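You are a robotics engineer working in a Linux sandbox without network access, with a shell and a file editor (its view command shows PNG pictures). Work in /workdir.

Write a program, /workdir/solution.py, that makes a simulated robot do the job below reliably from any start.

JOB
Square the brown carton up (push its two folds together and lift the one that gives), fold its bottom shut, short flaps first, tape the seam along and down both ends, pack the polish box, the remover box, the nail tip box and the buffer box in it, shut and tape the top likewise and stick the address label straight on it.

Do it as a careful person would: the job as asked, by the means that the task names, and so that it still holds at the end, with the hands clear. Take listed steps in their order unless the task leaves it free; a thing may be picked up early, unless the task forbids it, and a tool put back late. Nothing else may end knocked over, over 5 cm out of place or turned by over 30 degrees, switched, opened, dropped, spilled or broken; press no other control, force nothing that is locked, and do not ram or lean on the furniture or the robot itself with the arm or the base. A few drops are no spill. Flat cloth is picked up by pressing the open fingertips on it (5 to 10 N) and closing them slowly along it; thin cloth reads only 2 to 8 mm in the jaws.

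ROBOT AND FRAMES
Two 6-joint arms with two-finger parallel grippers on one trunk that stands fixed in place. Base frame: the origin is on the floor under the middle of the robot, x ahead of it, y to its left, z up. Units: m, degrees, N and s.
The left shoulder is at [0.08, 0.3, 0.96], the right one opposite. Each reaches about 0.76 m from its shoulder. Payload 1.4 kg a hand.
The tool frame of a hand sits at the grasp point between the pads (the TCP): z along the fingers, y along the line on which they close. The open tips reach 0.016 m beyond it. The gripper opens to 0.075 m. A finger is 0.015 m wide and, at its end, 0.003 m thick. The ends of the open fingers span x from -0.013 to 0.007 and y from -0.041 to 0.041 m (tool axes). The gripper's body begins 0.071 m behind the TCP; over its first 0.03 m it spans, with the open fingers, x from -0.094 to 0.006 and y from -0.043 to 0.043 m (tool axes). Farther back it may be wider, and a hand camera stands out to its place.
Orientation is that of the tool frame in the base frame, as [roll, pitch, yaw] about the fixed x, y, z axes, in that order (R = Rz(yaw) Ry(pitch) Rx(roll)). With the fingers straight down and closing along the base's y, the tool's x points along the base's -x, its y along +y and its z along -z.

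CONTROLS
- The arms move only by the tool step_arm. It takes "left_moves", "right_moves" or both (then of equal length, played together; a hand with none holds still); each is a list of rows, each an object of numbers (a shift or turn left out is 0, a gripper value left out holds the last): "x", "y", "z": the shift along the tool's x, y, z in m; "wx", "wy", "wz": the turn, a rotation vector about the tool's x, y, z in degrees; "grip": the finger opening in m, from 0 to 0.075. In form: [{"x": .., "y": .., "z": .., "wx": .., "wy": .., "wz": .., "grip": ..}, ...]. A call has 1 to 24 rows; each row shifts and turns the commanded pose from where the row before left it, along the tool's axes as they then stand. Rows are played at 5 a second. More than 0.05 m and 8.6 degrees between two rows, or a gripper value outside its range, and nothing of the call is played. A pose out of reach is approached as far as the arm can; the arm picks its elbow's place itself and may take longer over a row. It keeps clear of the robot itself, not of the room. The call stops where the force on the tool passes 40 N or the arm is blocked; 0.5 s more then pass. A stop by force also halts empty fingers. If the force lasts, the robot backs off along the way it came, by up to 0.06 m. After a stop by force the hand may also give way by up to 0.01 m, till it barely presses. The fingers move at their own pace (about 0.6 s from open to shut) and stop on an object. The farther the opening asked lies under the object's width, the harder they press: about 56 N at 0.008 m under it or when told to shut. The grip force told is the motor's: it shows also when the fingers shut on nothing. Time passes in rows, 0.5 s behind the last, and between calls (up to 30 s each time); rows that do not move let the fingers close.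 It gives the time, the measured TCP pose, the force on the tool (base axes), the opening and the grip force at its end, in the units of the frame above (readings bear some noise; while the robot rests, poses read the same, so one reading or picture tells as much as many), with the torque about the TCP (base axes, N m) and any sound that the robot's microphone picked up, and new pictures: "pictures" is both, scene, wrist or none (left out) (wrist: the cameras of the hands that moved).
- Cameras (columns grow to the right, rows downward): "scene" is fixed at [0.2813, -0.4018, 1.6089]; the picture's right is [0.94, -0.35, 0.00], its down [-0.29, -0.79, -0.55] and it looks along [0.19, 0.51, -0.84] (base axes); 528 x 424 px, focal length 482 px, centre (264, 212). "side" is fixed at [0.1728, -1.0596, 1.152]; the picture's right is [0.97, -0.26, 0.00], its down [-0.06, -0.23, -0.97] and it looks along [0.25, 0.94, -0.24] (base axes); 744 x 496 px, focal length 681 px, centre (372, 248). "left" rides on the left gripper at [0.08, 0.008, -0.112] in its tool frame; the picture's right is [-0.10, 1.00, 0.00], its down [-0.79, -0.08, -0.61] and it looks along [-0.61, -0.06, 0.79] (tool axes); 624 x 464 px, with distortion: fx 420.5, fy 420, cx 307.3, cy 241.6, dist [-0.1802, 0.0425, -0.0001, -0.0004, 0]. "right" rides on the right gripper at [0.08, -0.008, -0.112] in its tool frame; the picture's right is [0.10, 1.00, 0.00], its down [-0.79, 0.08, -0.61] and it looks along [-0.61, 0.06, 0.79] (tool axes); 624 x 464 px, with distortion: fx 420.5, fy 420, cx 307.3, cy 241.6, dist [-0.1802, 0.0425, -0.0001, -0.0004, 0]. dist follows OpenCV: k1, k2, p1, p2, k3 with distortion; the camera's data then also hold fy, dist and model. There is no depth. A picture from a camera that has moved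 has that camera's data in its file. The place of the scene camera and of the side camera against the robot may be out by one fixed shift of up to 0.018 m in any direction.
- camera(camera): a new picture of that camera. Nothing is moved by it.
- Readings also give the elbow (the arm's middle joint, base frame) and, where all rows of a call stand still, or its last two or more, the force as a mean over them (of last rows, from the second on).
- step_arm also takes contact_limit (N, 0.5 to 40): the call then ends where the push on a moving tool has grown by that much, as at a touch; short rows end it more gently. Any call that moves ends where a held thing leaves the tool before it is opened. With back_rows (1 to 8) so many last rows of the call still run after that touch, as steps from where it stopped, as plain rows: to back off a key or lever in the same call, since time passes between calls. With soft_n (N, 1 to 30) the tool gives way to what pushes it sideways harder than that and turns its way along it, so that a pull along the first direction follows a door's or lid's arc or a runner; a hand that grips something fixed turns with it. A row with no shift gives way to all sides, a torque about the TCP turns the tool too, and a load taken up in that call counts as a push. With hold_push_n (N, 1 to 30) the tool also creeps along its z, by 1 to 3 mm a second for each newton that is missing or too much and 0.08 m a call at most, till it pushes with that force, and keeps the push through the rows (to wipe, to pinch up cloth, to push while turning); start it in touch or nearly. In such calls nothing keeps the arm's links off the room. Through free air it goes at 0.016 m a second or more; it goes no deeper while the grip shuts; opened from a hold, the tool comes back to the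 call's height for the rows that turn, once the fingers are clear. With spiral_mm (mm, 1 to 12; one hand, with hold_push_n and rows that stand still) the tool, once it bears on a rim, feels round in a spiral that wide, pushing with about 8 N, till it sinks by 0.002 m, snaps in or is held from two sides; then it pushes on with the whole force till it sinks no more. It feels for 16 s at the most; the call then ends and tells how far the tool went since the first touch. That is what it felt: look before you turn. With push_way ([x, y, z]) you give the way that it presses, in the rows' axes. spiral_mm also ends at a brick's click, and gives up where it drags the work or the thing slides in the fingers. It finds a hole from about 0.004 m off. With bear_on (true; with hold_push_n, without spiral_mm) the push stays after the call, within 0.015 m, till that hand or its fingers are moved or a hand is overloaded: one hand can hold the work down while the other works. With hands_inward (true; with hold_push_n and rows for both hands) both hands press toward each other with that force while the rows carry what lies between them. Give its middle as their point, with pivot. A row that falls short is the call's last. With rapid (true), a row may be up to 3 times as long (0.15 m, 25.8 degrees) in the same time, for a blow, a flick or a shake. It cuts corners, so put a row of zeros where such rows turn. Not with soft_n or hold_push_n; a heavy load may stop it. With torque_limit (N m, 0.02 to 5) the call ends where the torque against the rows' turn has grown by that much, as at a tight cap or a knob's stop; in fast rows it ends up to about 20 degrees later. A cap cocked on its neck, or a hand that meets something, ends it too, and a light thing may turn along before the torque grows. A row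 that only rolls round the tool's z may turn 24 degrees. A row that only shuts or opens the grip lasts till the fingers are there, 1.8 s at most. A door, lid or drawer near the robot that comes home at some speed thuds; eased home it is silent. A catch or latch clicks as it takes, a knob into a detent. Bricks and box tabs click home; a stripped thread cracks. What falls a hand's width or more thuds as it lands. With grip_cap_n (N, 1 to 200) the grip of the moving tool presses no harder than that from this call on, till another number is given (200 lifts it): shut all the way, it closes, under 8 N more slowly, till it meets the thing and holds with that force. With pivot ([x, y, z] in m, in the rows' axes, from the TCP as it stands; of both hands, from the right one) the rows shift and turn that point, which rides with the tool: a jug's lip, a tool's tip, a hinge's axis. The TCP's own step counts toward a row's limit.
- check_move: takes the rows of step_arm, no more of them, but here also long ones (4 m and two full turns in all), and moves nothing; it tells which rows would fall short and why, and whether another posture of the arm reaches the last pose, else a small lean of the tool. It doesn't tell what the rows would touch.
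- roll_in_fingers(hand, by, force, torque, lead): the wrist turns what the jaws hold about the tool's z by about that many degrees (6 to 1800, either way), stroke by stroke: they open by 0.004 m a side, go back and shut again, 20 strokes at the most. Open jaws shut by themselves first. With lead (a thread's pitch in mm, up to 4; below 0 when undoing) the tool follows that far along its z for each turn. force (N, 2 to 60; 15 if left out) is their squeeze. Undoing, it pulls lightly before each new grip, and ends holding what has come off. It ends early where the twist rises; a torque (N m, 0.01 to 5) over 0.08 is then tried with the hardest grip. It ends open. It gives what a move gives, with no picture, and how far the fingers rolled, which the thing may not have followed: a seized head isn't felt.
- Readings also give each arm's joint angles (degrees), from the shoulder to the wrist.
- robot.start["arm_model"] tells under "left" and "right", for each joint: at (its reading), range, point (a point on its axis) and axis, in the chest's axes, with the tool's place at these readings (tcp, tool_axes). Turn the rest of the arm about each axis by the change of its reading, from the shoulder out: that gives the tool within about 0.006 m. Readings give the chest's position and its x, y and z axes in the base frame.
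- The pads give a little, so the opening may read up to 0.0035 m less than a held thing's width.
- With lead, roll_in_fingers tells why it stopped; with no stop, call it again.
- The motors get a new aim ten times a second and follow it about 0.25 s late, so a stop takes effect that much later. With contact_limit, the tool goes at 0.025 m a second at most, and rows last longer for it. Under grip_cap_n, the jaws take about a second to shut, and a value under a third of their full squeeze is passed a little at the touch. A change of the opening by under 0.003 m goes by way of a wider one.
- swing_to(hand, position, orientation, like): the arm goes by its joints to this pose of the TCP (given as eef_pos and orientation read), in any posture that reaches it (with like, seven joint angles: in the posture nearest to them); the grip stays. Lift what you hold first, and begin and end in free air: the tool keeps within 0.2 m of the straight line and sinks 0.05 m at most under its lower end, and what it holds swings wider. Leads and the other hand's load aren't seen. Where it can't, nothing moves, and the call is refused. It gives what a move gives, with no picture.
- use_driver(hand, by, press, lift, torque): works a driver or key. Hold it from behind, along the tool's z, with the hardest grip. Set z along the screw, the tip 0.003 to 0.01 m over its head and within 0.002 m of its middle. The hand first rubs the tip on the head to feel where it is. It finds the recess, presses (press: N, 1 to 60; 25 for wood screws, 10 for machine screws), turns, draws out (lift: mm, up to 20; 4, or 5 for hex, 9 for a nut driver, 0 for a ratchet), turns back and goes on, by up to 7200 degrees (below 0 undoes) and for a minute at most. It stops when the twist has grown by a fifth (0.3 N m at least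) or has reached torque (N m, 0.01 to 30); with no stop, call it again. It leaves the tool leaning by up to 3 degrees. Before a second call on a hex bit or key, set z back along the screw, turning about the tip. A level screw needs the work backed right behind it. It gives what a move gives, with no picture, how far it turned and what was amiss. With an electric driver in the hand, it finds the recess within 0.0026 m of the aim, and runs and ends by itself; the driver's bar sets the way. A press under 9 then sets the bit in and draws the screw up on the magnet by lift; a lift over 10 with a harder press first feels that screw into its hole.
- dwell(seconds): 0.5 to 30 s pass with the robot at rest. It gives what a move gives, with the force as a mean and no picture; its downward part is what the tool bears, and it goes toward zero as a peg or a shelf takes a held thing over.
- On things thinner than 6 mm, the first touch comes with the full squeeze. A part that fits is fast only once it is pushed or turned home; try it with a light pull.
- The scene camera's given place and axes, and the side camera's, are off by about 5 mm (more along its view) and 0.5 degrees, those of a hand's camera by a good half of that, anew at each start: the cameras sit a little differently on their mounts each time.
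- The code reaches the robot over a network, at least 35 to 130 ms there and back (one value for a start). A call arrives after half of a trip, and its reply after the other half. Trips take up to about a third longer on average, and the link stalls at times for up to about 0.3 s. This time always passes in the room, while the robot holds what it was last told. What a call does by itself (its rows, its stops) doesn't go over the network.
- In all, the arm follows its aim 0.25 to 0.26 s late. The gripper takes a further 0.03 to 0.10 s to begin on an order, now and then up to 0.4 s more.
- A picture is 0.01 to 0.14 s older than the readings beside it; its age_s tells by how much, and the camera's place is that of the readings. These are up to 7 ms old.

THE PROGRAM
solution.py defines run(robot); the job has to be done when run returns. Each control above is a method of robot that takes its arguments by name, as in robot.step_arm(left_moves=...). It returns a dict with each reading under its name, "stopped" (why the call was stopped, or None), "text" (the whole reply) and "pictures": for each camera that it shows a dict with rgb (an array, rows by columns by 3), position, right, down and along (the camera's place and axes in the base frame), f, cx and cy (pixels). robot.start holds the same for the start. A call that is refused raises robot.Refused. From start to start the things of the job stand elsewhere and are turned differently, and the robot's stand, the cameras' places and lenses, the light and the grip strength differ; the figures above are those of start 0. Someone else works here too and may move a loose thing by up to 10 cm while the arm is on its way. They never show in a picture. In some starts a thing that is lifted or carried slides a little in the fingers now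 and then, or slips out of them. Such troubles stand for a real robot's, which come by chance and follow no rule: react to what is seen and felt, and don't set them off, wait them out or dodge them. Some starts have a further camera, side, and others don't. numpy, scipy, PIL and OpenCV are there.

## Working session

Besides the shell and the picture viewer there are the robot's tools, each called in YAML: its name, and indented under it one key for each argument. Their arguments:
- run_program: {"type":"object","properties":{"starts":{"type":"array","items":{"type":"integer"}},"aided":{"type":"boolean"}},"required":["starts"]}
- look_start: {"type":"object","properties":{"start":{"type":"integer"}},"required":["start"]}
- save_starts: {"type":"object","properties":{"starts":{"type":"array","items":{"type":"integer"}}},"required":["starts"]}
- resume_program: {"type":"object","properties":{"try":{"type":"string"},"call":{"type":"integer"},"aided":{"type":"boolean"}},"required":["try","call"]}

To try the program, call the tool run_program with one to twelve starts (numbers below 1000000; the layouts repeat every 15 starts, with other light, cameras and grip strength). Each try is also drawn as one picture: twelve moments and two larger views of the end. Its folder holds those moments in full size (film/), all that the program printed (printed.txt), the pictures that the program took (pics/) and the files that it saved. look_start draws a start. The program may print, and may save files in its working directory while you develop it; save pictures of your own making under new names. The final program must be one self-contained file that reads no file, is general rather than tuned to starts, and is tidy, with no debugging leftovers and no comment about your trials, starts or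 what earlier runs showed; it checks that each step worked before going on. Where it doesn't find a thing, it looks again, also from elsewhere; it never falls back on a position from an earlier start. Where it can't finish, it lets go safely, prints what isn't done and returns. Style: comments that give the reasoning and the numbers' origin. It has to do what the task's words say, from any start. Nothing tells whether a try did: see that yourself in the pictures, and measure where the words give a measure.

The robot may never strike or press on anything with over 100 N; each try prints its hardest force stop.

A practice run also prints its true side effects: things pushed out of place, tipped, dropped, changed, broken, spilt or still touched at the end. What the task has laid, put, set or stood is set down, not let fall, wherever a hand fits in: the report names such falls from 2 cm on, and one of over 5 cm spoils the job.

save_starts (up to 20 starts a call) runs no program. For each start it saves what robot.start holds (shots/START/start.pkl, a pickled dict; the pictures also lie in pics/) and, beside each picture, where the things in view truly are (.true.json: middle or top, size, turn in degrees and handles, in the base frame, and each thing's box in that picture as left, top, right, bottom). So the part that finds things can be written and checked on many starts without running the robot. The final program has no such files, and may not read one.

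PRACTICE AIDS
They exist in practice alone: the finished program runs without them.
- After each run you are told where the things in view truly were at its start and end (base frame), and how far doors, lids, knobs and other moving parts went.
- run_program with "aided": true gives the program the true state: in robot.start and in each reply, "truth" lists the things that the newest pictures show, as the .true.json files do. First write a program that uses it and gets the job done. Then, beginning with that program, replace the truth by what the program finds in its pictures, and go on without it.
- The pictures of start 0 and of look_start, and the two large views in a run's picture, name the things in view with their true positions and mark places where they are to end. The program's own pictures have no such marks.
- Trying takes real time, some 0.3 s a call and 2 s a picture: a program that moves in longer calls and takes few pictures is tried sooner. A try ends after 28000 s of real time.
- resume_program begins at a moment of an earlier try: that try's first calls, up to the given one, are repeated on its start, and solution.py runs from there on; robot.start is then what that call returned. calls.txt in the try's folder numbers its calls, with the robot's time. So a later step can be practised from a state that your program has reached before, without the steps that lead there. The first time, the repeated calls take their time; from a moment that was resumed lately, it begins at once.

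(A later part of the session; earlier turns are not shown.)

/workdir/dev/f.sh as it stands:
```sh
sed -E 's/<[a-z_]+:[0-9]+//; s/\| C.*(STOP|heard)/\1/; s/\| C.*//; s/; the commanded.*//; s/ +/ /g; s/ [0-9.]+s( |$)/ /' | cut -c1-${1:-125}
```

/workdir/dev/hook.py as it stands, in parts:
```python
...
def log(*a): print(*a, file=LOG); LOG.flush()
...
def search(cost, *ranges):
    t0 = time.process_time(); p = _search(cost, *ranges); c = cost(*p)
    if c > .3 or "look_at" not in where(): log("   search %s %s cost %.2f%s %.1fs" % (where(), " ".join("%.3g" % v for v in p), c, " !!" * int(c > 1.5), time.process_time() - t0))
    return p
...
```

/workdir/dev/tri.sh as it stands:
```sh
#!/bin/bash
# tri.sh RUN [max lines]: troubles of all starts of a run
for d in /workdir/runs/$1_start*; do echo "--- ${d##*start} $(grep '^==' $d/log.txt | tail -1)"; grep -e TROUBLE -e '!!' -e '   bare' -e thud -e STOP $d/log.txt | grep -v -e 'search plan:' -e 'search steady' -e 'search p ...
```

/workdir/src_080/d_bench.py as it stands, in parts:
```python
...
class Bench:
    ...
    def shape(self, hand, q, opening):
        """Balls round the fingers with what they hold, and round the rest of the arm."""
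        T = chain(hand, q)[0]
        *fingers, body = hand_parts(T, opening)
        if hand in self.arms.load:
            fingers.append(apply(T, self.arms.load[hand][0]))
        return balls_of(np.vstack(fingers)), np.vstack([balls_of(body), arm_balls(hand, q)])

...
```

```bash
cd /workdir; dev/tri.sh 080 40 | grep -v "search" | awk '/bare/{b=b" "$2; next} {if(b) print "  bare"b; b=""; print}' | cut -c1-150
```

```text
--- 30 == clear_hands (call 560)
#259 t533 follow:849 L[.378 .044 .81 ] e[-2 -1 0] F[0 0 0] w27 STOP 6 (left hand): the held thing left the tool
TROUBLE follow:849 6 (left hand): the held thing left the tool
--- 31 == clear_hands (call 662)
#294 t636 follow:849 L[.552 .234 .818] e[121 261 5] F[0 0 0] w12 STOP 1 (left hand): the held thing left the tool
TROUBLE follow:849 1 (left hand): the held thing left the tool
#315 t669 follow:849 L[.541 .236 .82 ] e[110 264 6] F[-3 1 0] w16 STOP 1 (left hand): the held thing left the tool
TROUBLE follow:849 1 (left hand): the held thing left the tool
  bare 0.121
--- 32 == clear_hands (call 561)
#268 t577 follow:849 L[.43 -.008 .96 ] e[-4 7 96] F[2 -1 0] w27 heard: thud
TROUBLE follow:849 23 (left hand): the held thing left the tool
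--- 33 == clear_hands (call 555)
--- 35 == clear_hands (call 825)
TROUBLE take_gun:1733 the gun does not swivel between the fingers
TROUBLE pick:1983 the remover box is not between the fingers
TROUBLE take_gun:1733 the gun does not swivel between the fingers
#688 t1492 take_gun:1724 R[.437 -.558 .843] e[-90 18 -114] F[-1 1 -1] w0 STOP 11 (right hand): the held thing left the tool
TROUBLE take_gun:1724 11 (right hand): the held thing left the tool
--- 36 == clear_hands (call 556)
--- 37 == stick_label (call 803)
#54 t95 follow:849 L[.484 -.003 .835] e[-1 -1 0] F[0 0 1] w0 R[.637 -.358 .845] e[6 -3 0] F[-1 0 -1] w0 STOP 7 (right hand): the a
TROUBLE open_folds:1420 a finger slid over its fold
TROUBLE open_folds:1420 a finger slid over its fold
#96 t173 open_folds:1419 L[.46 -.036 .747] e[-54 107 -87] F[0 1 0] w0 R[.588 -.393 .738] e[75 -105 -36] F[-3 1 1] w0 STOP 12 (left
TROUBLE open_folds:1419 12 (left hand): the arm was blocked (hand on something outside)
#106 t191 travel:843 R[.61 -.391 .845] e[26 -2 -10] F[1 0 -2] w0 STOP 3 (right hand): the force on the tool passed its limit at 40
TROUBLE travel:843 3 (right hand): the force on the tool passed its limit at 40 N (the readings are from
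TROUBLE open_folds:1420 a finger slid over its fold
TROUBLE open_folds:1420 a finger slid over its fold
#236 t476 take_gun:1724 R[.599 -.524 .988] e[-2 1 -10] F[0 1 1] w22 G(-9 -2 21 a-62) STOP 10 (right hand): the arm was blocked
#237 t478 take_gun:1725 R[.599 -.524 .988] e[0 0 0] F[0 0 0] w22 G(-9 -2 20 a-62) STOP 4 (right hand): the arm was blocked
#239 t481 take_gun:1730 L[.463 -.025 .923] e[9 -27 29] F[0 0 5] w52 R[.593 -.523 1.005] e[-2 -2 -50] F[0 0 -4] w22 G(-11 -3 22 a-6
#246 t491 roll:1853 R[.455 -.229 1.13 ] e[-3 -10 -37] F[0 0 -3] w22 heard: rip
#270 t536 roll:1853 R[.459 -.164 1.155] e[-6 -4 -42] F[-1 0 0] w22 STOP 3 (right hand): the arm was blocked
#295 t586 follow:849 R[.581 -.516 1.027] e[-11 -9 -53] F[0 0 -3] w22 STOP 16 (right hand): the arm was blocked
#296 t589 put_gun_back:1770 L[.402 -.016 .955] e[-1 0 -1] F[0 0 -1] w0 R[.596 -.508 .993] e[0 1 -42] F[-1 0 -1] w22 G(-10 -0 22 a-
  bare 0.134 0.140 0.145
#322 t642 take_gun:1724 R[.586 -.508 .987] e[0 2 -12] F[0 1 0] w22 G(-7 -2 21 a-62) STOP 10 (right hand): the arm was blocked
#323 t644 take_gun:1725 R[.586 -.508 .987] e[0 0 0] F[-1 0 1] w22 G(-7 -3 21 a-62) STOP 4 (right hand): the arm was blocked
#325 t646 take_gun:1730 L[.456 -.036 .919] e[11 -24 27] F[0 0 1] w52 R[.58 -.507 1.004] e[-2 -2 -49] F[0 0 -3] w22 G(-10 -3 22 a-6
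#347 t691 roll:1862 R[.469 .024 1.145] e[-9 -11 -31] F[-1 0 -2] w22 heard: rip, snap
#363 t728 follow:849 R[.596 -.512 1.035] e[2 -2 -43] F[0 0 -3] w22 STOP 16 (right hand): the arm was blocked
#364 t730 put_gun_back:1770 L[.389 -.034 .956] e[0 0 -1] F[0 -1 -1] w0 R[.596 -.511 .992] e[0 1 -41] F[0 1 -2] w22 G(-8 -1 22 a-62
#589 t1226 take_gun:1724 R[.532 -.503 .954] e[1 1 -11] F[-2 1 2] w22 G(4 -1 14 a-34) STOP 24 (right hand): the arm was blocked
#590 t1229 take_gun:1724 L[.439 -.023 .848] e[9 -25 22] F[-1 1 5] w52 R[.585 -.512 .982] e[-1 -1 -16] F[0 0 -3] w22 G(-1 -1 18 a-6
#593 t1233 take_gun:1730 L[.438 -.024 .848] e[8 -26 22] F[0 0 6] w52 R[.582 -.51 1.001] e[-1 -1 -47] F[0 1 -4] w22 G(-3 -0 20 a-61
#600 t1242 roll:1853 R[.42 -.232 1.053] e[-4 -9 -34] F[1 0 -3] w22 STOP 10 (right hand): the arm was blocked
#623 t1286 roll:1853 R[.422 -.186 1.074] e[-9 -7 -43] F[0 1 -1] w22 STOP 3 (right hand): the arm was blocked
#652 t1344 follow:849 R[.597 -.518 1.058] e[0 -4 -15] F[0 0 -3] w22 STOP 15 (right hand): the arm was blocked
#653 t1347 put_gun_back:1770 L[.375 -.03 .88 ] e[0 0 -1] F[-1 0 0] w0 R[.597 -.515 .987] e[-1 1 -41] F[0 0 0] w22 G(-2 -0 19 a-62)
  bare 0.121
#679 t1399 take_gun:1724 R[.585 -.514 .978] e[0 3 -21] F[-1 0 1] w22 G(-0 -1 14 a-61) STOP 10 (right hand): the arm was blocked
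#680 t1401 take_gun:1725 R[.585 -.514 .977] e[0 0 0] F[-1 1 0] w22 G(0 -2 14 a-61) STOP 4 (right hand): the arm was blocked
#694 t1434 take_gun:1724 R[.577 -.531 .986] e[-1 2 -13] F[-1 0 0] w22 G(-7 -1 18 a-62) STOP 10 (right hand): the arm was blocked
#695 t1436 take_gun:1725 R[.577 -.531 .985] e[0 0 0] F[0 1 1] w22 G(-7 -2 18 a-62) STOP 4 (right hand): the arm was blocked
#697 t1438 let_gun_down:1737 R[.577 -.53 .985] e[0 0 0] F[-1 0 0] w22 G(-7 -2 18 a-62) STOP 4 (right hand): the arm was blocked
#709 t1469 take_gun:1724 R[.576 -.555 .987] e[-2 0 -11] F[0 0 -1] w23 G(-15 -0 22 a-63) STOP 10 (right hand): the arm was blocked
#710 t1471 take_gun:1725 R[.576 -.555 .987] e[0 0 0] F[0 1 1] w22 G(-15 -1 22 a-62) STOP 4 (right hand): the arm was blocked
--- 39 == clear_hands (call 562)
#319 t675 follow:849 R[.421 -.066 1.011] e[0 204 69] F[-3 -2 -2] w29 STOP 8 (right hand): the held thing left the tool
TROUBLE follow:849 8 (right hand): the held thing left the tool
#498 t1049 let_gun_down:1738 R[.42 -.456 .884] e[20 2 41] F[1 -1 -2] w10 STOP 22 (right hand): the held thing left the tool
TROUBLE let_gun_down:1738 22 (right hand): the held thing left the tool
--- 41 == pack (call 251)
TROUBLE open_folds:1423 the fold did not give
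#227 t473 carry:1493 L[.418 .115 .837] e[3 9 20] F[4 -2 11] w30 R[.413 -.107 .812] e[-4 -12 -7] F[0 -1 -1] w30 STOP 4 (left hand):
TROUBLE carry:1493 4 (left hand): the force on the tool passed its limit at 43 N (the readings are from 
#243 t506 carry:1493 L[.36 .115 .835] e[-3 13 16] F[4 0 9] w30 R[.357 -.109 .817] e[-6 -9 -4] F[0 0 0] w30 STOP 4 (left hand): the
TROUBLE carry:1493 4 (left hand): the force on the tool passed its limit at 43 N (the readings are from 
#285 t591 follow:849 R[.324 .008 1.043] e[9 159 95] F[1 1 2] w32 heard: thud
TROUBLE follow:849 12 (right hand): the held thing left the tool
#307 t629 follow:849 R[.334 .032 .816] e[24 189 -134] F[0 -1 1] w32 STOP 2 (right hand): the held thing left the tool
TROUBLE follow:849 2 (right hand): the held thing left the tool
TROUBLE close_in:1686 the remover box does not keep still
TROUBLE close_in:1686 the remover box does not keep still
TROUBLE close_in:1686 the remover box does not keep still
TROUBLE close_in:1686 the remover box does not keep still
TROUBLE close_in:1686 the remover box does not keep still
TROUBLE pack:2080 the remover box is not in the carton
--- 42 == stick_label (call 507)
TROUBLE stick_label:2248 the label is not seen straight on the carton
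--- 43 == clear_hands (call 649)
TROUBLE seek:1084 nothing teal of the right size was found
TROUBLE seek:1084 nothing teal of the right size was found
TROUBLE seek:1084 nothing teal of the right size was found
TROUBLE seek:1084 nothing teal of the right size was found
--- 44 == clear_hands (call 572)
```

```bash
cd /workdir && for s in 37 42; do awk '/== stick_label/{f=1} f' runs/080_start$s/log.txt | grep -v "follow\|^  File\|^    \|search plan_lab" | dev/f.sh 170 | tail -22; done
```

```text
 fit164 fit_carton:946 card m0.98 0.466 -0.119 40.3 true C[ 0.461 -0.117 0.79 ] y40 p-90 r-0 w88 bT90 fT90 lT90 rT90
#837 t1752 line_up:2206 L[.409 -.084 .872] e[-2 -1 1] F[-2 0 2] w0 
 fit165 label_off:2187 white m1.00 0.420 -0.117 -49.8 7.3 15.5 true ([0.417, -0.116, 0.86], -141.0)
 fit166 fit_carton:946 card m0.99 0.466 -0.119 40.2 true C[ 0.461 -0.117 0.79 ] y40 p-90 r-0 w88 bT90 fT90 lT90 rT90
 search choose:821 98.7 50.6 cost 0.58 
#842 t1761 stick_label:2235 L[.409 -.083 .857] e[-2 -1 0] F[0 0 0] w0 
#843 t1763 stick_label:2236 R[.423 -.136 .848] e[-2 4 2] F[1 0 0] w20 
#844 t1764 stick_label:2237 L[.409 -.084 .858] e[-2 -1 1] F[0 0 0] w7 
#845 t1766 stick_label:2238 R[.422 -.139 .845] e[-1 4 2] F[-1 0 0] w20 
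#846 t1768 stick_label:2239 L[.413 -.044 .862] e[-2 -1 -2] F[0 0 0] w7 
#849 t1780 stick_label:2243 R[.413 -.118 .842] e[-1 4 4] F[1 -2 3] w20 
#850 t1783 stick_label:2243 R[.386 -.099 .842] e[-1 5 4] F[3 1 2] w20 
#851 t1786 stick_label:2243 R[.399 -.089 .842] e[1 5 4] F[0 0 4] w20 
#852 t1790 stick_label:2243 R[.441 -.137 .841] e[-1 4 4] F[-1 0 2] w20 
#853 t1793 stick_label:2243 R[.43 -.147 .842] e[0 4 4] F[1 0 1] w20 
#854 t1795 stick_label:2245 R[.429 -.145 .882] e[-1 3 0] F[1 -1 0] w20 
 fit167 label_off:2187 white m0.00 0.439 -0.102 -51.5 true ([0.375, 0.344, 1.07], 10.0)
 fit168 fit_carton:946 card m0.99 0.466 -0.118 40.4 true C[ 0.461 -0.117 0.79 ] y40 p-90 r-0 w88 bT90 fT90 lT90 rT90
TROUBLE stick_label:2248 the label is not seen straight on the carton
Traceback (most recent call last):
<run_path>.Trouble: the label is not seen straight on the carton

 fit111 fit_carton:946 card m1.00 0.401 -0.138 -28.9 true C[ 0.398 -0.144 0.79 ] y-28 p-90 r-0 w88 bT90 fT90 lT90 rT90
#541 t1141 line_up:2206 L[.404 -.056 .871] e[1 0 0] F[0 0 2] w0 
 fit112 label_off:2187 white m1.00 0.392 -0.084 -118.5 -3.6 15.2 true ([0.39, -0.086, 0.862], 153.0)
 fit113 fit_carton:946 card m1.00 0.400 -0.138 -28.6 true C[ 0.398 -0.144 0.79 ] y-28 p-90 r-0 w88 bT90 fT90 lT90 rT90
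 search choose:821 94 56.1 cost 0.25 
#546 t1148 stick_label:2235 L[.398 -.06 .857] e[-1 0 1] F[-1 0 1] w0 
#547 t1151 stick_label:2236 R[.379 -.113 .847] e[-2 -1 2] F[0 0 0] w20 
#548 t1152 stick_label:2237 L[.399 -.06 .858] e[0 -1 2] F[0 1 1] w7 
#549 t1153 stick_label:2238 R[.377 -.115 .845] e[-1 0 2] F[0 0 0] w20 
#550 t1156 stick_label:2239 L[.399 -.021 .862] e[1 -2 -1] F[0 0 -2] w7 
#553 t1166 stick_label:2243 R[.382 -.089 .843] e[1 2 5] F[0 0 5] w20 
#554 t1169 stick_label:2243 R[.391 -.057 .844] e[2 3 6] F[1 0 8] w20 
#555 t1172 stick_label:2243 R[.405 -.066 .844] e[1 2 7] F[2 2 6] w20 
#556 t1176 stick_label:2243 R[.373 -.121 .843] e[-1 2 5] F[-1 0 3] w20 
#557 t1179 stick_label:2243 R[.36 -.113 .843] e[0 2 5] F[1 -1 4] w20 
#558 t1180 stick_label:2245 R[.357 -.116 .885] e[-3 -2 1] F[0 0 -1] w20 
 fit114 label_off:2187 white m0.02 0.422 -0.016 -102.7 true ([0.353, 0.348, 1.064], 10.0)
 fit115 fit_carton:946 card m1.00 0.401 -0.138 -28.9 true C[ 0.398 -0.144 0.79 ] y-28 p-90 r-0 w88 bT90 fT90 lT90 rT90
TROUBLE stick_label:2248 the label is not seen straight on the carton
Traceback (most recent call last):
<run_path>.Trouble: the label is not seen straight on the carton
```

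```bash
cd /workdir && awk '/== stand_upright/{f=1} f' runs/080_start41/log.txt | grep -v "^  File\|^    \|search work" | dev/f.sh 170 | grep -v "follow:848" | head -40; echo ...; awk '/^#307/{f=1} f' runs/080_start41/log.txt | grep -v "^  File\|^    \|search work" | dev/f.sh 170 | grep -v "follow:848" | head -32
```

```text
== stand_upright (call 218)
 search plan_tipping:1472 0.389 0.00577 0.686 -54.7 31.3 29.8 -0.078 cost 0.00 
#220 t459 follow:849 L[.43 .12 .905] e[2 1 -2] F[0 0 0] w30 R[.402 -.158 .904] e[3 0 -2] F[0 0 1] w30 
 fit59 fit_carton:946 card m0.98 0.405 -0.018 -6.2 5.6 2.3 true C[ 0.404 -0.018 0.864] y-5 p90 r0 w90 bB90 fB90 lB90 rB90 lT0 rT0
#224 t463 carry:1487 L[.421 .088 .887] e[7 7 -6] F[1 6 0] w30 R[.401 -.128 .887] e[8 -10 -6] F[-1 -7 2] w30 
#225 t469 carry:1491 L[.421 .104 .893] e[0 8 -9] F[1 5 -2] w30 R[.417 -.114 .893] e[3 -9 -9] F[-1 -4 -1] w30 
#226 t472 carry:1491 L[.416 .113 .839] e[1 7 6] F[10 2 26] w30 R[.416 -.105 .826] e[-1 -10 -8] F[0 -7 0] w30 
#227 t473 carry:1493 L[.418 .115 .837] e[3 9 20] F[4 -2 11] w30 R[.413 -.107 .812] e[-4 -12 -7] F[0 -1 -1] w30 STOP stopped in row 4 (left hand): the force on the tool pa
TROUBLE carry:1493 stopped in row 4 (left hand): the force on the tool passed its limit at 43 N (the readings are from 
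#228 t475 back_off:888 L[.418 .115 .837] e[0 -1 1] F[2 1 3] w52 R[.412 -.106 .812] e[-1 0 0] F[0 -3 0] w52 
#229 t477 back_off:892 L[.434 .159 .892] e[0 -2 0] F[0 0 0] w52 R[.431 -.152 .863] e[1 2 -1] F[4 0 -1] w52 
#231 t482 follow:849 L[.284 .16 1.011] e[1 -1 2] F[0 0 0] w75 R[.287 -.155 1.01 ] e[0 0 0] F[1 1 1] w75 
 fit60 fit_carton:946 card m0.98 0.390 0.006 0.5 3.3 -2.2 0.6 -0.4 true C[0.391 0.003 0.818] y1 p-180 r-0 w90 bB90 fB90 lB90 rB90 bT1 fT0 lT0 rT0
 fit61 fit_carton:946 card m0.94 0.351 0.004 2.6 95.6 96.1 99.9 95.0 -2.8 -5.3 true C[0.391 0.003 0.818] y1 p-180 r-0 w90 bB90 fB90 lB90 rB90 bT1 fT0 lT0 rT0
 search plan_tipping:1472 0.349 0.00118 0.236 -46.6 31.5 30.1 0.291 cost 0.00 
#236 t493 follow:849 L[.369 .143 .849] e[0 -2 2] F[0 1 1] w30 R[.373 -.131 .85 ] e[1 3 2] F[0 0 1] w30 
 fit62 fit_carton:946 card m0.97 0.390 0.002 0.4 true C[0.391 0.003 0.818] y1 p180 r-0 w90 bB90 fB90 lB90 rB90 fT0 lT0 rT0
#240 t496 carry:1487 L[.37 .115 .832] e[9 9 -3] F[0 7 0] w30 R[.371 -.102 .83 ] e[8 -6 -6] F[0 -7 1] w30 
#241 t502 carry:1491 L[.362 .112 .863] e[1 8 -8] F[0 6 -1] w30 R[.362 -.105 .864] e[0 -7 -8] F[-2 -6 0] w30 
#242 t505 carry:1491 L[.362 .112 .839] e[-1 10 4] F[13 1 23] w30 R[.359 -.107 .829] e[-4 -7 -6] F[-2 -6 0] w30 
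#243 t506 carry:1493 L[.36 .115 .835] e[-3 13 16] F[4 0 9] w30 R[.357 -.109 .817] e[-6 -9 -4] F[0 0 0] w30 STOP stopped in row 4 (left hand): the force on the tool passed
TROUBLE carry:1493 stopped in row 4 (left hand): the force on the tool passed its limit at 43 N (the readings are from 
#244 t508 back_off:888 L[.357 .116 .837] e[-2 0 1] F[1 0 0] w52 R[.358 -.109 .817] e[1 1 1] F[0 -1 -1] w52 
#245 t510 back_off:892 L[.379 .16 .889] e[0 -1 1] F[2 0 0] w52 R[.378 -.155 .867] e[0 1 1] F[2 -1 0] w52 
#247 t514 follow:849 L[.28 .147 1.042] e[17 -5 38] F[-1 0 -1] w75 R[.274 -.147 1.046] e[10 4 46] F[0 0 0] w75 left hand out of reach, approached as far as the arm can: ro
#248 t515 travel:843 R[.264 -.153 1.001] e[0 0 0] F[0 0 1] w75 
 fit63 fit_carton:946 card m0.97 0.352 0.003 1.4 1.4 1.3 2.4 6.1 true C[0.352 0.002 0.79 ] y2 p-90 r-0 w90 bB90 rB90 bT1 fT0 lT0 rT0
 fit64 fit_carton:946 card m0.90 0.388 0.007 2.0 26.7 -19.2 -19.6 -1.1 true C[0.352 0.002 0.79 ] y2 p-90 r-0 w90 bB90 rB90 bT1 fT0 lT0 rT0
== pack (call 251)
 search move_to_pack:2037 0.357 -0.2 0 cost 0.00 
 search choose:821 40.1 58 cost 0.36 
#253 t522 follow:849 L[.35 .109 .942] e[0 1 1] F[0 0 0] w50 R[.355 -.094 .94 ] e[0 -2 -1] F[1 0 0] w50 
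 fit65 fit_carton:946 card m0.92 0.352 0.003 1.9 true C[0.352 0.002 0.79 ] y2 p-90 r0 w90 bB90 lB90 rB90 bT1 fT0 lT0 rT0
#257 t524 carry_by_short_flaps:1540 L[.349 .11 .882] e[-1 0 1] F[0 0 1] w50 R[.356 -.102 .88 ] e[1 -3 -1] F[0 0 1] w50 
#258 t526 pinch:1526 L[.35 .109 .881] e[0 0 0] F[1 0 -1] w3 R[.355 -.101 .879] e[1 -2 -1] F[-1 0 -1] w2 
#259 t531 carry_by_short_flaps:1542 L[.369 -.089 .895] e[10 4 14] F[-2 3 15] w3 R[.37 -.303 .891] e[12 3 10] F[-6 1 15] w2 
#260 t534 move_to_pack:2038 L[.359 -.092 .882] e[2 1 1] F[0 1 0] w30 R[.372 -.301 .893] e[13 5 12] F[0 -1 0] w29 
#261 t535 move_to_pack:2039 L[.359 -.091 .93 ] e[0 2 -3] F[0 0 0] w30 R[.359 -.308 .932] e[-12 -7 -11] F[0 1 -1] w29 
#263 t541 follow:849 L[.268 -.035 .991] e[1 0 0] F[0 0 0] w75 R[.248 -.365 .966] e[-14 -7 -11] F[-1 -1 1] w75 
#264 t542 travel:843 R[.262 -.358 .975] e[0 1 -1] F[-1 0 -1] w75 
...
#307 t629 follow:849 R[.334 .032 .816] e[24 189 -134] F[0 -1 1] w32 STOP stopped in row 2 (right hand): the held thing left the tool
TROUBLE follow:849 stopped in row 2 (right hand): the held thing left the tool
#308 t630 back_off:888 L[.357 .352 1.106] e[0 0 0] F[1 0 -1] w75 R[.334 .032 .815] e[0 0 -1] F[-1 -1 1] w54 
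#309 t633 back_off:892 L[.327 .347 1.182] e[0 1 0] F[-1 0 -1] w75 R[.338 .031 .898] e[-1 0 -1] F[-2 -2 -1] w54 
 search look_at:912 -0.261 96.1 -0.427 0.348 cost 0.94 
#311 t637 follow:849 R[.254 -.16 .953] e[-1 -2 1] F[0 0 0] w75 
 fit73 fit_carton:946 card m0.97 0.333 -0.194 0.4 1.7 2.9 2.0 -1.6 true C[ 0.334 -0.194 0.79 ] y1 p-90 r0 w90 bB90 fB90 lB90 bT1 fT0 lT1 rT-1
#316 t641 follow:849 L[.289 .083 .985] e[1 1 2] F[0 1 0] w75 
 fit74 seek:1079 pink m0.98 0.340 0.029 -13.4 true ([0.341, 0.028, 0.757], 168.0)
#318 t647 follow:849 L[.242 -.032 .994] e[0 1 0] F[0 -1 0] w75 R[.244 -.347 .971] e[0 -1 -1] F[0 0 2] w75 
 fit75 fit_carton:946 card m0.95 0.333 -0.194 0.5 2.0 3.2 1.7 -2.5 true C[ 0.334 -0.194 0.79 ] y1 p-90 r-0 w90 bB90 lB90 rB90 bT1 fT0 lT1 rT-1
#322 t652 follow:849 L[.359 .353 1.107] e[1 -1 -1] F[0 1 1] w75 
 search plan:1972 -13.4 95 0 cost 0.00 
 search plan:1972 167 95 0 cost 0.64 
#323 t658 follow:849 R[.327 .037 .878] e[1 -2 2] F[0 0 0] w75 
#324 t659 follow:849 R[.322 .032 .83 ] e[1 -2 1] F[1 0 1] w75 
 fit76 seek:1079 pink m1.00 0.344 0.029 -13.1 true ([0.341, 0.028, 0.757], 168.0)
#326 t661 pick:1980 R[.322 .033 .76 ] e[-1 -1 1] F[0 0 1] w75 
#327 t664 pick:1981 R[.322 .034 .759] e[-1 0 0] F[2 2 2] w50 
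#328 t666 pick:1988 R[.322 .034 .806] e[-1 0 -3] F[-2 0 -2] w50 
#329 t670 follow:849 R[.311 -.158 .949] e[0 -1 -2] F[0 0 -1] w50 
 fit77 fit_carton:946 card m0.89 0.333 -0.197 0.1 true C[ 0.334 -0.194 0.79 ] y1 p-90 r0 w90 bB90 fB90 lB90 bT1 fT0 lT1 rT-1
#331 t672 follow:849 R[.311 -.158 .949] e[0 -1 -2] F[0 0 0] w50 
#332 t677 set_down:1995 R[.291 -.158 .771] e[-6 0 4] F[1 0 10] w50 
#333 t678 set_down:2000 R[.291 -.158 .771] e[-6 0 4] F[1 0 10] w65 
#334 t681 set_down:2001 R[.311 -.158 .95 ] e[0 0 -1] F[0 0 -1] w65 
#336 t687 follow:849 L[.239 -.033 .995] e[-1 -1 1] F[-1 1 0] w75 R[.244 -.348 .97 ] e[0 -2 -1] F[0 -1 1] w75 
 fit78 fit_carton:946 card m0.96 0.334 -0.193 0.4 2.0 3.4 3.8 -0.5 true C[ 0.333 -0.195 0.79 ] y1 p-90 r-0 w90 bB90 lB90 rB90 bT-1 fT2 lT1 rT-1
#340 t692 follow:849 R[.365 -.348 1.107] e[-1 -3 -1] F[0 0 -1] w75 
 search plan:1972 89.5 74.5 -3.47 cost 0.00 
 search plan:1972 270 70 0 cost 0.00 
#341 t696 follow:849 L[.537 .192 .838] e[-1 2 1] F[-2 0 0] w75 
```

```bash
cd /workdir && grep "white\|green" runs/080_start41/log.txt | cut -c1-150;  awk '/^#341/{f=1} f' runs/080_start41/log.txt | grep -v "^  File\|^    \|search work" | dev/f.sh 170 | grep -v "follow:848" | head -16; echo; grep -B3 -A3 "nothing teal" runs/080_start43/log.txt | dev/f.sh 150 | head -12;  grep "teal" runs/080_start43/log.txt | dev/f.sh 150
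```

```text
   fit29 seek:1079<find_board:1100 green m0.77 0.532 0.309 -72.5 0.1s true (None, None)
   fit30 seek:1079<find_board:1103 green m0.46 0.586 0.209 -69.1 0.1s true (None, None)
   fit31 seek:1079<find_board:1103 green m0.41 0.610 0.265 52.7 0.1s true (None, None)
   fit36 find_label:1124<find_board:1110 white m0.00 0.667 0.308 52.7 0.1s true ([0.435, 0.257, 0.821], 89.0)
#341 t696 follow:849 L[.537 .192 .838] e[-1 2 1] F[-2 0 0] w75 
 fit79 seek:1079 teal m0.77 0.544 0.215 87.3 true ([0.542, 0.179, 0.765], 88.0)
 search plan:1972 87.3 70.7 -3.05 cost 0.00 
 search plan:1972 267 70 0 cost 0.01 
#343 t698 follow:849 L[.545 .226 .837] e[0 1 0] F[-2 0 -1] w75 
#345 t703 follow:849 L[.437 .23 .985] e[0 0 0] F[1 0 0] w75 
 fit80 seek:1079 teal m1.00 0.537 0.181 -93.0 true ([0.542, 0.179, 0.765], 88.0)
 search plan:1972 -93 70 0 cost 0.00 
 search plan:1972 87 72.5 -3.33 cost 0.00 
#347 t708 follow:849 L[.538 .19 .837] e[0 -1 0] F[-4 0 0] w75 
 fit81 seek:1079 teal m0.77 0.545 0.219 87.1 true ([0.542, 0.179, 0.765], 88.0)
 search plan:1972 87.1 71.6 -2.72 cost 0.00 
 search plan:1972 267 70.9 0.392 cost 0.00 
#349 t710 follow:849 L[.544 .228 .836] e[-1 0 -2] F[0 1 0] w75 
 fit82 seek:1079 teal m0.66 0.545 0.177 -89.3 true ([0.542, 0.179, 0.765], 88.0)
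 search plan:1972 -89.3 69.6 0.561 cost 0.00 

#285 t590 follow:849 L[.475 .231 .995] e[1 -2 -2] F[1 -1 1] w75 
#287 t594 follow:849 L[.48 .011 .953] e[-1 -1 -2] F[0 0 -1] w75 
#289 t597 follow:849 L[.453 .049 .979] e[0 -3 -1] F[1 0 1] w75 
TROUBLE seek:1084 nothing teal of the right size was found
#291 t598 back_off:888 L[.452 .047 .978] e[-1 -2 -1] F[1 -1 1] w75 R[.358 -.355 1.114] e[-1 1 3] F[-1 0 -1] w75 
#292 t600 back_off:892 L[.416 .058 1.039] e[0 -2 -1] F[-2 1 -1] w75 R[.329 -.348 1.193] e[1 2 3] F[-1 0 -2] w75 
 search look_at:912 -1.36 95.2 -0.0605 0.347 cost 0.57 
--
#313 t636 follow:849 L[.465 .21 .998] e[-1 -1 -2] F[0 1 0] w75 
#315 t640 follow:849 L[.476 .008 .957] e[-2 -2 -1] F[-2 1 -1] w75 
#317 t642 follow:849 L[.454 .051 .978] e[-1 -1 -1] F[2 -1 1] w75 
TROUBLE seek:1084 nothing teal of the right size was found
 fit33 seek:1079 teal m0.92 0.402 0.225 -87.4 true ([0.405, 0.223, 0.765], -88.0)
 fit69 seek:1079 teal m1.00 0.459 0.214 -82.6 true ([0.46, 0.213, 0.765], -84.0)
 fit70 seek:1079 teal m0.25 0.617 0.055 -50.4 true ([0.46, 0.213, 0.765], -84.0)
TROUBLE seek:1084 nothing teal of the right size was found
 fit72 seek:1079 teal m0.49 0.456 0.200 -69.7 true ([0.46, 0.213, 0.765], -84.0)
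 fit73 seek:1079 teal m1.00 0.456 0.212 -83.9 true ([0.46, 0.213, 0.765], -84.0)
 fit75 seek:1079 teal m0.31 0.616 0.048 -54.3 true ([0.46, 0.213, 0.765], -84.0)
TROUBLE seek:1084 nothing teal of the right size was found
 fit77 seek:1079 teal m0.50 0.456 0.199 -70.1 true ([0.46, 0.213, 0.765], -84.0)
 fit78 seek:1079 teal m1.00 0.456 0.212 -83.9 true ([0.46, 0.213, 0.765], -84.0)
 fit80 seek:1079 teal m0.36 0.595 0.052 -82.1 true ([0.46, 0.213, 0.765], -84.0)
TROUBLE seek:1084 nothing teal of the right size was found
 fit82 seek:1079 teal m0.47 0.457 0.197 -69.3 true ([0.46, 0.213, 0.765], -84.0)
 fit83 seek:1079 teal m1.00 0.456 0.213 -84.1 true ([0.46, 0.213, 0.765], -84.0)
 fit85 seek:1079 teal m0.29 0.619 0.046 -57.3 true ([0.46, 0.213, 0.765], -84.0)
TROUBLE seek:1084 nothing teal of the right size was found
 fit87 seek:1079 teal m0.48 0.457 0.197 -69.5 true ([0.46, 0.213, 0.765], -84.0)
 fit88 seek:1079 teal m1.00 0.457 0.214 -83.7 true ([0.46, 0.213, 0.765], -84.0)
 fit90 seek:1079 teal m0.51 0.453 0.285 -85.9 true ([0.46, 0.213, 0.765], -84.0)
 fit91 seek:1079 teal m1.00 0.456 0.212 -84.1 true ([0.46, 0.213, 0.765], -84.0)
 fit92 seek:1079 teal m0.94 0.373 -0.027 -9.7 true ([0.374, -0.028, 0.759], -10.0)
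```

```bash
cd /workdir && python3 - <<'E'
import cv2,numpy as np
def row(fs,h=300): 
    ims=[cv2.imread(f) for f in fs]; return np.hstack([cv2.resize(i,(i.shape[1]*h//i.shape[0],h),interpolation=cv2.INTER_AREA) for i in ims])
rows=[row(['runs/080_start41/fit029.jpg','runs/080_start41/fit031.jpg']),row(['runs/080_start41/fit079.jpg','runs/080_start43/fit070.jpg','runs/080_start43/fit090.jpg'])]
w=max(r.shape[1] for r in rows); cv2.imwrite('v/a.png',np.vstack([cv2.copyMakeBorder(r,0,0,0,w-r.shape[1],0) for r in rows]))
E
sed -n '175,312p' src/c_vision.py; ls shots | wc -l; ls shots/3/pics
```

```text
                slopes = np.array(slopes)
                information = slopes @ slopes.T + np.eye(len(x))
                misfit = np.concatenate([window.misfit(parts, blur) for window in windows])
                x -= np.linalg.solve(information, slopes @ misfit + x)
        self.values = guess + x @ free
        self.covariance = free.T @ np.linalg.inv(information) @ free
        bands = np.zeros((2, 2))  # coloured and counted pixels just inside and just outside the outline
        for window in windows:
            shape = window.draw(model(self.values))
            for sums, change in zip(bands, (cv2.erode, cv2.dilate)):
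                band = np.abs(change(shape, np.ones((11, 11))) - change(shape, np.ones((25, 25)))) * window.counts
                sums += (band * window.has).sum(), band.sum()
        inside, outside = bands[:, 0] / np.maximum(bands[:, 1], 300)
        self.match = inside - outside


class Eyes:
    """Takes views with the cameras' poses corrected and the arms masked out."""

    def __init__(self, robot, arms):
        self.robot, self.arms = robot, arms
        pictures = robot.start["pictures"]
        self.white = {camera: white_in(np.asarray(picture["rgb"])) for camera, picture in pictures.items()}
        self.fixed = [camera for camera in pictures if camera not in SIDE]
        self.mount = {}  # a hand camera's pose in its tool frame, a fixed one's in the base frame
        for camera, picture in pictures.items():
            axes = np.column_stack([picture["right"], picture["down"], picture["along"]])
            T = pose(picture["position"], Rotation.from_matrix(axes).as_matrix())
            self.mount[camera] = inv(arms.read(camera)) @ T if camera in SIDE else T

    def view(self, camera):
        arms = self.arms
        T = arms.at(camera) @ self.mount[camera] if camera in SIDE else self.mount[camera]
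        view = View(self.robot.camera(camera=camera)["pictures"][camera], T, self.white[camera])
        for hand in SIDE:
            view.hide(hand_parts(arms.at(hand), arms.opening(hand)), 0.003 if hand == camera else 0.01)
            if hand != camera:
                balls = arm_balls(hand, arms.joints(hand))
                view.hide(balls[:, None, :3], balls[:, 3] + 0.015)
        return view

    def views(self, *cameras):
        return [self.view(camera) for camera in cameras]


# ---------------------------------------------------------------------------------------------
# The things of the job, with their measured sizes.
# ---------------------------------------------------------------------------------------------

LENGTH, WIDTH, HEIGHT = 0.21, 0.15, 0.096  # the carton, between its creases
FLAP, CARD = 0.075, 0.0035
END, BROAD = LENGTH / 2 + CARD, WIDTH / 2 + CARD  # from its middle to the outside of its walls
NEAR, LEFT, FAR, RIGHT = range(4)
BOARD = TABLE + 0.006  # top of the two work boards
GREEN_BOARD = cuboid(-0.17, 0.17, -0.115, 0.115, -0.006, 0.006)
BOXES = {"polish box": ("pink", (0.098, 0.05, 0.034)), "remover box": ("teal", (0.096, 0.038, 0.038)),
         "nail tip box": ("purple", (0.078, 0.048, 0.022)), "buffer box": ("yellow", (0.076, 0.05, 0.027))}

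# The label's frame is at its middle, with x from its free end into the feeder that it lies on.
LABEL = cuboid(-0.045, 0.045, -0.03, 0.03, 0.0, 0.0005)
FEEDER = cuboid(-0.021, 0.097, -0.06, 0.06, -0.075, 0.0)
LABEL_ON_BOARD = vec(0.068, -0.019, 0.081)

# The gun lies on its side. Its frame is in the middle of its handle, x toward the roller, z up.
HANDLE = cuboid(-0.06, 0.06, -0.011, 0.011, -0.017, 0.017)
HUB = drum(0.142, 0.029, 0.036, 0.024, 0.027)
ROLL = drum(0.142, 0.029, 0.052, -0.024, 0.024)
ROLLER, ROLLER_RADIUS = vec(0.235, -0.032, 0.0), 0.012
LEAD = np.vstack([drum(*ROLLER[:2], ROLLER_RADIUS, -0.024, 0.024), ROLL[4:6]])  # tape from roll to roller
GRASP = vec(-0.006, 0.0, 0.008)  # where the pads hold it, and what it swivels about
HANG = 63  # the slope down to which its own weight turns it in a light grip
GUN_HALF = 0.029  # half its thickness
NOSE = ROLLER + (ROLLER_RADIUS, 0, -GUN_HALF)  # what stays on the board when the handle is lifted
GUN_POINTS = np.vstack([HANDLE, ROLL, drum(*ROLLER[:2], ROLLER_RADIUS, -GUN_HALF, GUN_HALF)[::3],
                        [(x, -0.2 * x, -GUN_HALF) for x in (0.07, 0.11, 0.15, 0.19)]])
GUN_WEIGHT, GUN_MIDDLE = 4.7, vec(0.11, 0.015, 0.0)
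GUN_BOARD = cuboid(-0.06, 0.28, -0.068, 0.092, -GUN_HALF - 0.05, -GUN_HALF)


def box_shape(name):
    """A box's corners, from its middle."""
    return cuboid(-0.5, 0.5, -0.5, 0.5, -0.5, 0.5) * BOXES[name][1]


class Carton:
    """The carton's place and shape.

    Its frame is at its middle, with y along its length and z toward its upper flaps. When it lies,
    those point toward the robot. corner is the angle between its walls: 90 when it is square.
    Flaps are listed near, left, far, right; at 0 they are open in line with their walls, at 90 shut.
    """

    def __init__(self, x, y, yaw, corner, *flaps, lying=False):
        self.values = vec(x, y, yaw, corner, *(flaps or [0] * 8))
        self.lying, self.corner = lying, corner
        self.upper, self.lower = self.values[4:8], self.values[8:]
        self.spot = level(x, y, yaw)
        if lying:
            self.frame = self.spot @ pose((0, 0, CARD + WIDTH / 2 * sin(corner)), turn(Y, -90))
        else:  # on its lower flaps if they are open
            self.frame = self.spot @ pose((0, 0, HEIGHT / 2 + (CARD if min(self.lower) > 60 else FLAP)))
        self.rim = self.frame @ pose((0, 0, HEIGHT / 2))

    def at(self, spot):
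        return Carton(*spot[:2, 3], yaw_of(spot), *self.values[3:], lying=self.lying)

    def tipped(self):
        """The carton after a quarter turn away from the robot."""
        flaps = self.values[4:] if self.lying else self.values[4:][[6, 5, 4, 7, 2, 1, 0, 3]]
        return Carton(*self.values[:3], 90, *flaps, lying=not self.lying)

    def with_flaps(self, near, left, far, right):
        return Carton(*self.values[:3], 90, near, left, far, right, *self.lower)

    def wall(self, side):
        """A pose in the middle of a wall's inner face, with x outward; half the wall's length and height."""
        across = WIDTH / 2 * vec(sin(self.corner), -cos(self.corner), 0)
        middle, outward = ((-across, 180), (Y * LENGTH / 2, self.corner),
                           (across, 0), (-Y * LENGTH / 2, self.corner + 180))[side]
        # The short flaps hinge one thickness lower, to lie under the long ones.
        half, high = (WIDTH / 2, HEIGHT / 2 - CARD) if side % 2 else (LENGTH / 2, HEIGHT / 2)
        return self.frame @ pose(middle, turn(UP, outward)), half, high

    def flap(self, side, angle=None):
        """A pose in the middle of an upper flap's crease, with x outward and z along the flap."""
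        wall, _, high = self.wall(side)
        return wall @ pose((0, 0, high), turn(Y, -(self.upper[side] if angle is None else angle)))

    def parts(self):
        """Its four walls and eight flaps as cuboids."""
        parts = []
        for side in range(4):
            wall, half, high = self.wall(side)
            parts.append(apply(wall, cuboid(0, CARD, -half, half, -high, high)))
            for s, angle in ((1, self.upper[side]), (-1, self.lower[side])):
                hinge = wall @ pose((0, 0, s * high), turn(Y, -s * angle))
                parts.append(apply(hinge, cuboid(0, CARD, 0.002 - half, half - 0.002, 0, s * FLAP)))
        return parts
20
000_left.json
000_left.png
000_left.true.json
000_right.json
000_right.png
000_right.true.json
000_scene.json
000_scene.png
000_scene.true.json
000_side.json
000_side.png
000_side.true.json
```

View /workdir/v/a.png

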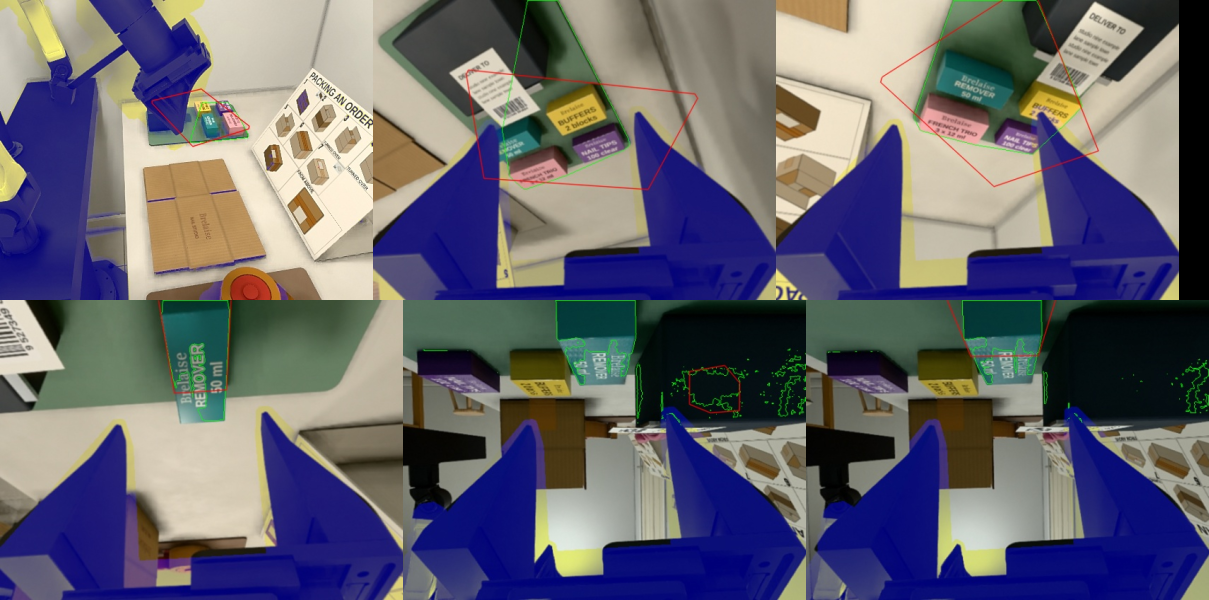

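```bash
cd /workdir && cat > dev/x18.py <<'E'
import re,glob,sys,numpy as np,collections
R=collections.defaultdict(list)
for d in sorted(sum((glob.glob('/workdir/runs/%s_start*'%a) for a in sys.argv[1:]),[])):
    for l in open(d+'/log.txt'):
        m=re.search(r'fit(\d+) (\w+):\d+<(\w+):\d+ (\w+) m(\S+) (\S+) (\S+) (\S+) .*true \(\[(\S+), (\S+), (\S+)\], (\S+)\)',l)
        if m and m.group(2) in('seek','find_label'):
            ma,x,y,w,tx,ty,tz,tw=map(float,m.groups()[4:]); c=m.group(4)
            R[c].append((ma,1000*np.hypot(x-tx,y-ty),abs((w-tw+45)%90-45),d[14:]+':'+m.group(1)))
for c,r in R.items():
    a=np.array([x[:3] for x in r]); print(c,len(r),'match pct',np.percentile(a[:,0],(5,10,25,50)).round(2),'err pct',np.percentile(a[:,1],(50,75,90)).round(0))
    print('   ',' '.join('%s(m%.2f %.0fmm %.0f)'%(x[3].replace('_start','/'),*x[:3]) for x in r if x[1]>12 or x[2]>6 or x[0]<.8))
E
python3 dev/x18.py 076 080; grep -h "green m" runs/076*/log.txt runs/080*/log.txt | awk '{printf "%s ", $4; if (NR%3==0) printf "| "}'
```

```text
pink 83 match pct [0.75 0.83 0.98 1.  ] err pct [3. 4. 7.]
    076/18:65(m0.69 3mm 2) 076/21:32(m0.75 7mm 1) 076/21:68(m0.65 31mm 14) 080/30:68(m0.95 18mm 2) 080/32:72(m0.63 21mm 26) 080/33:65(m0.74 10mm 0) 080/36:32(m0.75 6mm 1) 080/39:32(m0.75 1mm 1)
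teal 121 match pct [0.48 0.67 0.81 0.95] err pct [ 4.  8. 40.]
    076/17:73(m0.67 16mm 1) 076/18:70(m0.84 14mm 1) 080/35:115(m0.42 10mm 25) 080/35:118(m0.78 91mm 8) 080/41:79(m0.77 36mm 1) 080/41:81(m0.77 40mm 1) 080/41:82(m0.66 4mm 3) 080/41:83(m0.78 40mm 0) 080/41:87(m0.76 38mm 1) 080/41:89(m0.77 39mm 1) 080/41:91(m0.76 37mm 0) 080/41:95(m0.74 42mm 1) 080/41:97(m0.77 37mm 1) 080/41:98(m0.67 3mm 2) 080/41:99(m0.78 40mm 0) 080/41:103(m0.76 37mm 1) 080/41:105(m0.76 39mm 1) 080/41:107(m0.76 39mm 1) 080/41:111(m0.75 42mm 1) 080/41:113(m0.75 40mm 1) 080/41:114(m0.67 2mm 2) 080/41:115(m0.77 44mm 1) 080/43:70(m0.25 223mm 34) 080/43:72(m0.49 14mm 14) 080/43:75(m0.31 227mm 30) 080/43:77(m0.50 15mm 14) 080/43:80(m0.36 210mm 2) 080/43:82(m0.47 16mm 15) 080/43:85(m0.29 231mm 27) 080/43:87(m0.48 16mm 14) 080/43:90(m0.51 72mm 2)
purple 77 match pct [0.8  0.89 0.95 1.  ] err pct [2. 3. 5.]
    076/17:78(m0.33 22mm 20) 080/31:83(m0.94 35mm 1)
yellow 70 match pct [0.85 0.88 0.93 0.99] err pct [2. 4. 5.]
    076/29:86(m0.74 19mm 41) 080/35:127(m0.64 21mm 1)
white 44 match pct [0.83 0.86 0.9  0.94] err pct [3. 4. 5.]
    080/41:36(m0.00 238mm 36)
red 468 match pct [0.94 0.96 0.97 0.99] err pct [ 7. 10. 12.]
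    076/15:37(m0.96 13mm 1) 076/15:53(m0.96 13mm 0) 076/15:63(m0.96 13mm 1) 076/15:68(m0.97 13mm 0) 076/15:73(m0.96 13mm 1) 076/15:76(m0.96 12mm 1) 076/15:78(m0.95 13mm 1) 076/15:79(m0.61 56mm 2) 076/15:81(m0.96 13mm 1) 076/15:87(m0.97 12mm 0) 076/15:123(m0.96 12mm 0) 076/15:128(m0.96 12mm 1) 076/15:131(m0.97 12mm 0) 076/15:133(m0.96 13mm 0) 076/18:37(m0.93 13mm 1) 076/18:97(m0.87 13mm 0) 076/19:46(m0.96 14mm 1) 076/19:52(m0.97 15mm 0) 076/19:87(m0.96 13mm 0) 076/19:90(m0.96 14mm 0) 076/19:92(m0.97 14mm 0) 076/19:98(m0.97 15mm 0) 076/20:37(m0.94 14mm 1) 076/20:46(m0.97 12mm 0) 076/21:38(m0.36 32mm 6) 076/23:37(m0.92 14mm 1) 076/27:37(m0.95 13mm 1) 076/29:37(m0.96 13mm 0) 076/29:46(m0.97 12mm 0) 076/29:51(m0.97 12mm 0) 076/29:57(m0.97 12mm 0) 076/29:95(m0.97 12mm 0) 080/30:37(m0.95 13mm 1) 080/30:46(m0.97 12mm 0) 080/30:95(m0.97 12mm 1) 080/31:38(m0.66 16mm 9) 080/32:37(m0.95 13mm 1) 080/32:46(m0.96 12mm 0) 080/32:49(m0.97 12mm 0) 080/32:51(m0.96 13mm 0) 080/32:93(m0.96 13mm 0) 080/32:99(m0.96 12mm 1) 080/33:37(m0.91 13mm 1) 080/35:174(m0.40 194mm 45) 080/35:175(m0.42 179mm 0) 080/35:176(m0.31 175mm 24) 080/35:177(m0.48 128mm 23) 080/36:38(m0.45 35mm 15) 080/37:66(m0.73 20mm 2) 080/37:78(m0.77 17mm 2) 080/37:153(m0.58 38mm 2) 080/39:38(m0.60 23mm 10) 080/39:95(m0.55 24mm 13) 080/42:37(m0.96 12mm 1) 080/44:37(m0.96 14mm 1) 080/44:46(m0.97 14mm 0) 080/44:52(m0.97 13mm 0) 080/44:83(m0.96 13mm 0) 080/44:86(m0.97 12mm 0) 080/44:88(m0.97 12mm 0) 080/44:91(m0.96 13mm 0) 080/44:93(m0.97 13mm 0) 080/44:98(m0.96 13mm 0)
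m0.92 m0.97 m0.98 | m1.00 m1.00 m0.91 | m0.84 m0.93 m0.88 | m1.00 m1.00 m0.72 | m1.00 m0.88 m0.90 | m0.94 m0.93 m0.95 | m0.92 m1.00 m0.94 | m0.90 m0.48 m0.77 | m1.00 m1.00 m0.84 | m1.00 m0.89 m0.92 | m0.98 m0.90 m0.95 | m0.99 m0.73 m0.86 | m0.97 m0.97 m0.98 | m0.94 m1.00 m0.91 | m1.00 m0.97 m0.88 | m1.00 m1.00 m0.74 | m0.97 m0.92 m0.93 | m0.99 m0.96 m0.90 | m0.74 m1.00 m0.98 | m0.57 m0.43 m0.76 | m0.77 m0.46 m0.41 | m0.99 m0.89 m0.94 | m0.90 m0.90 m0.90 | m0.96 m0.85 m0.88 | 
```

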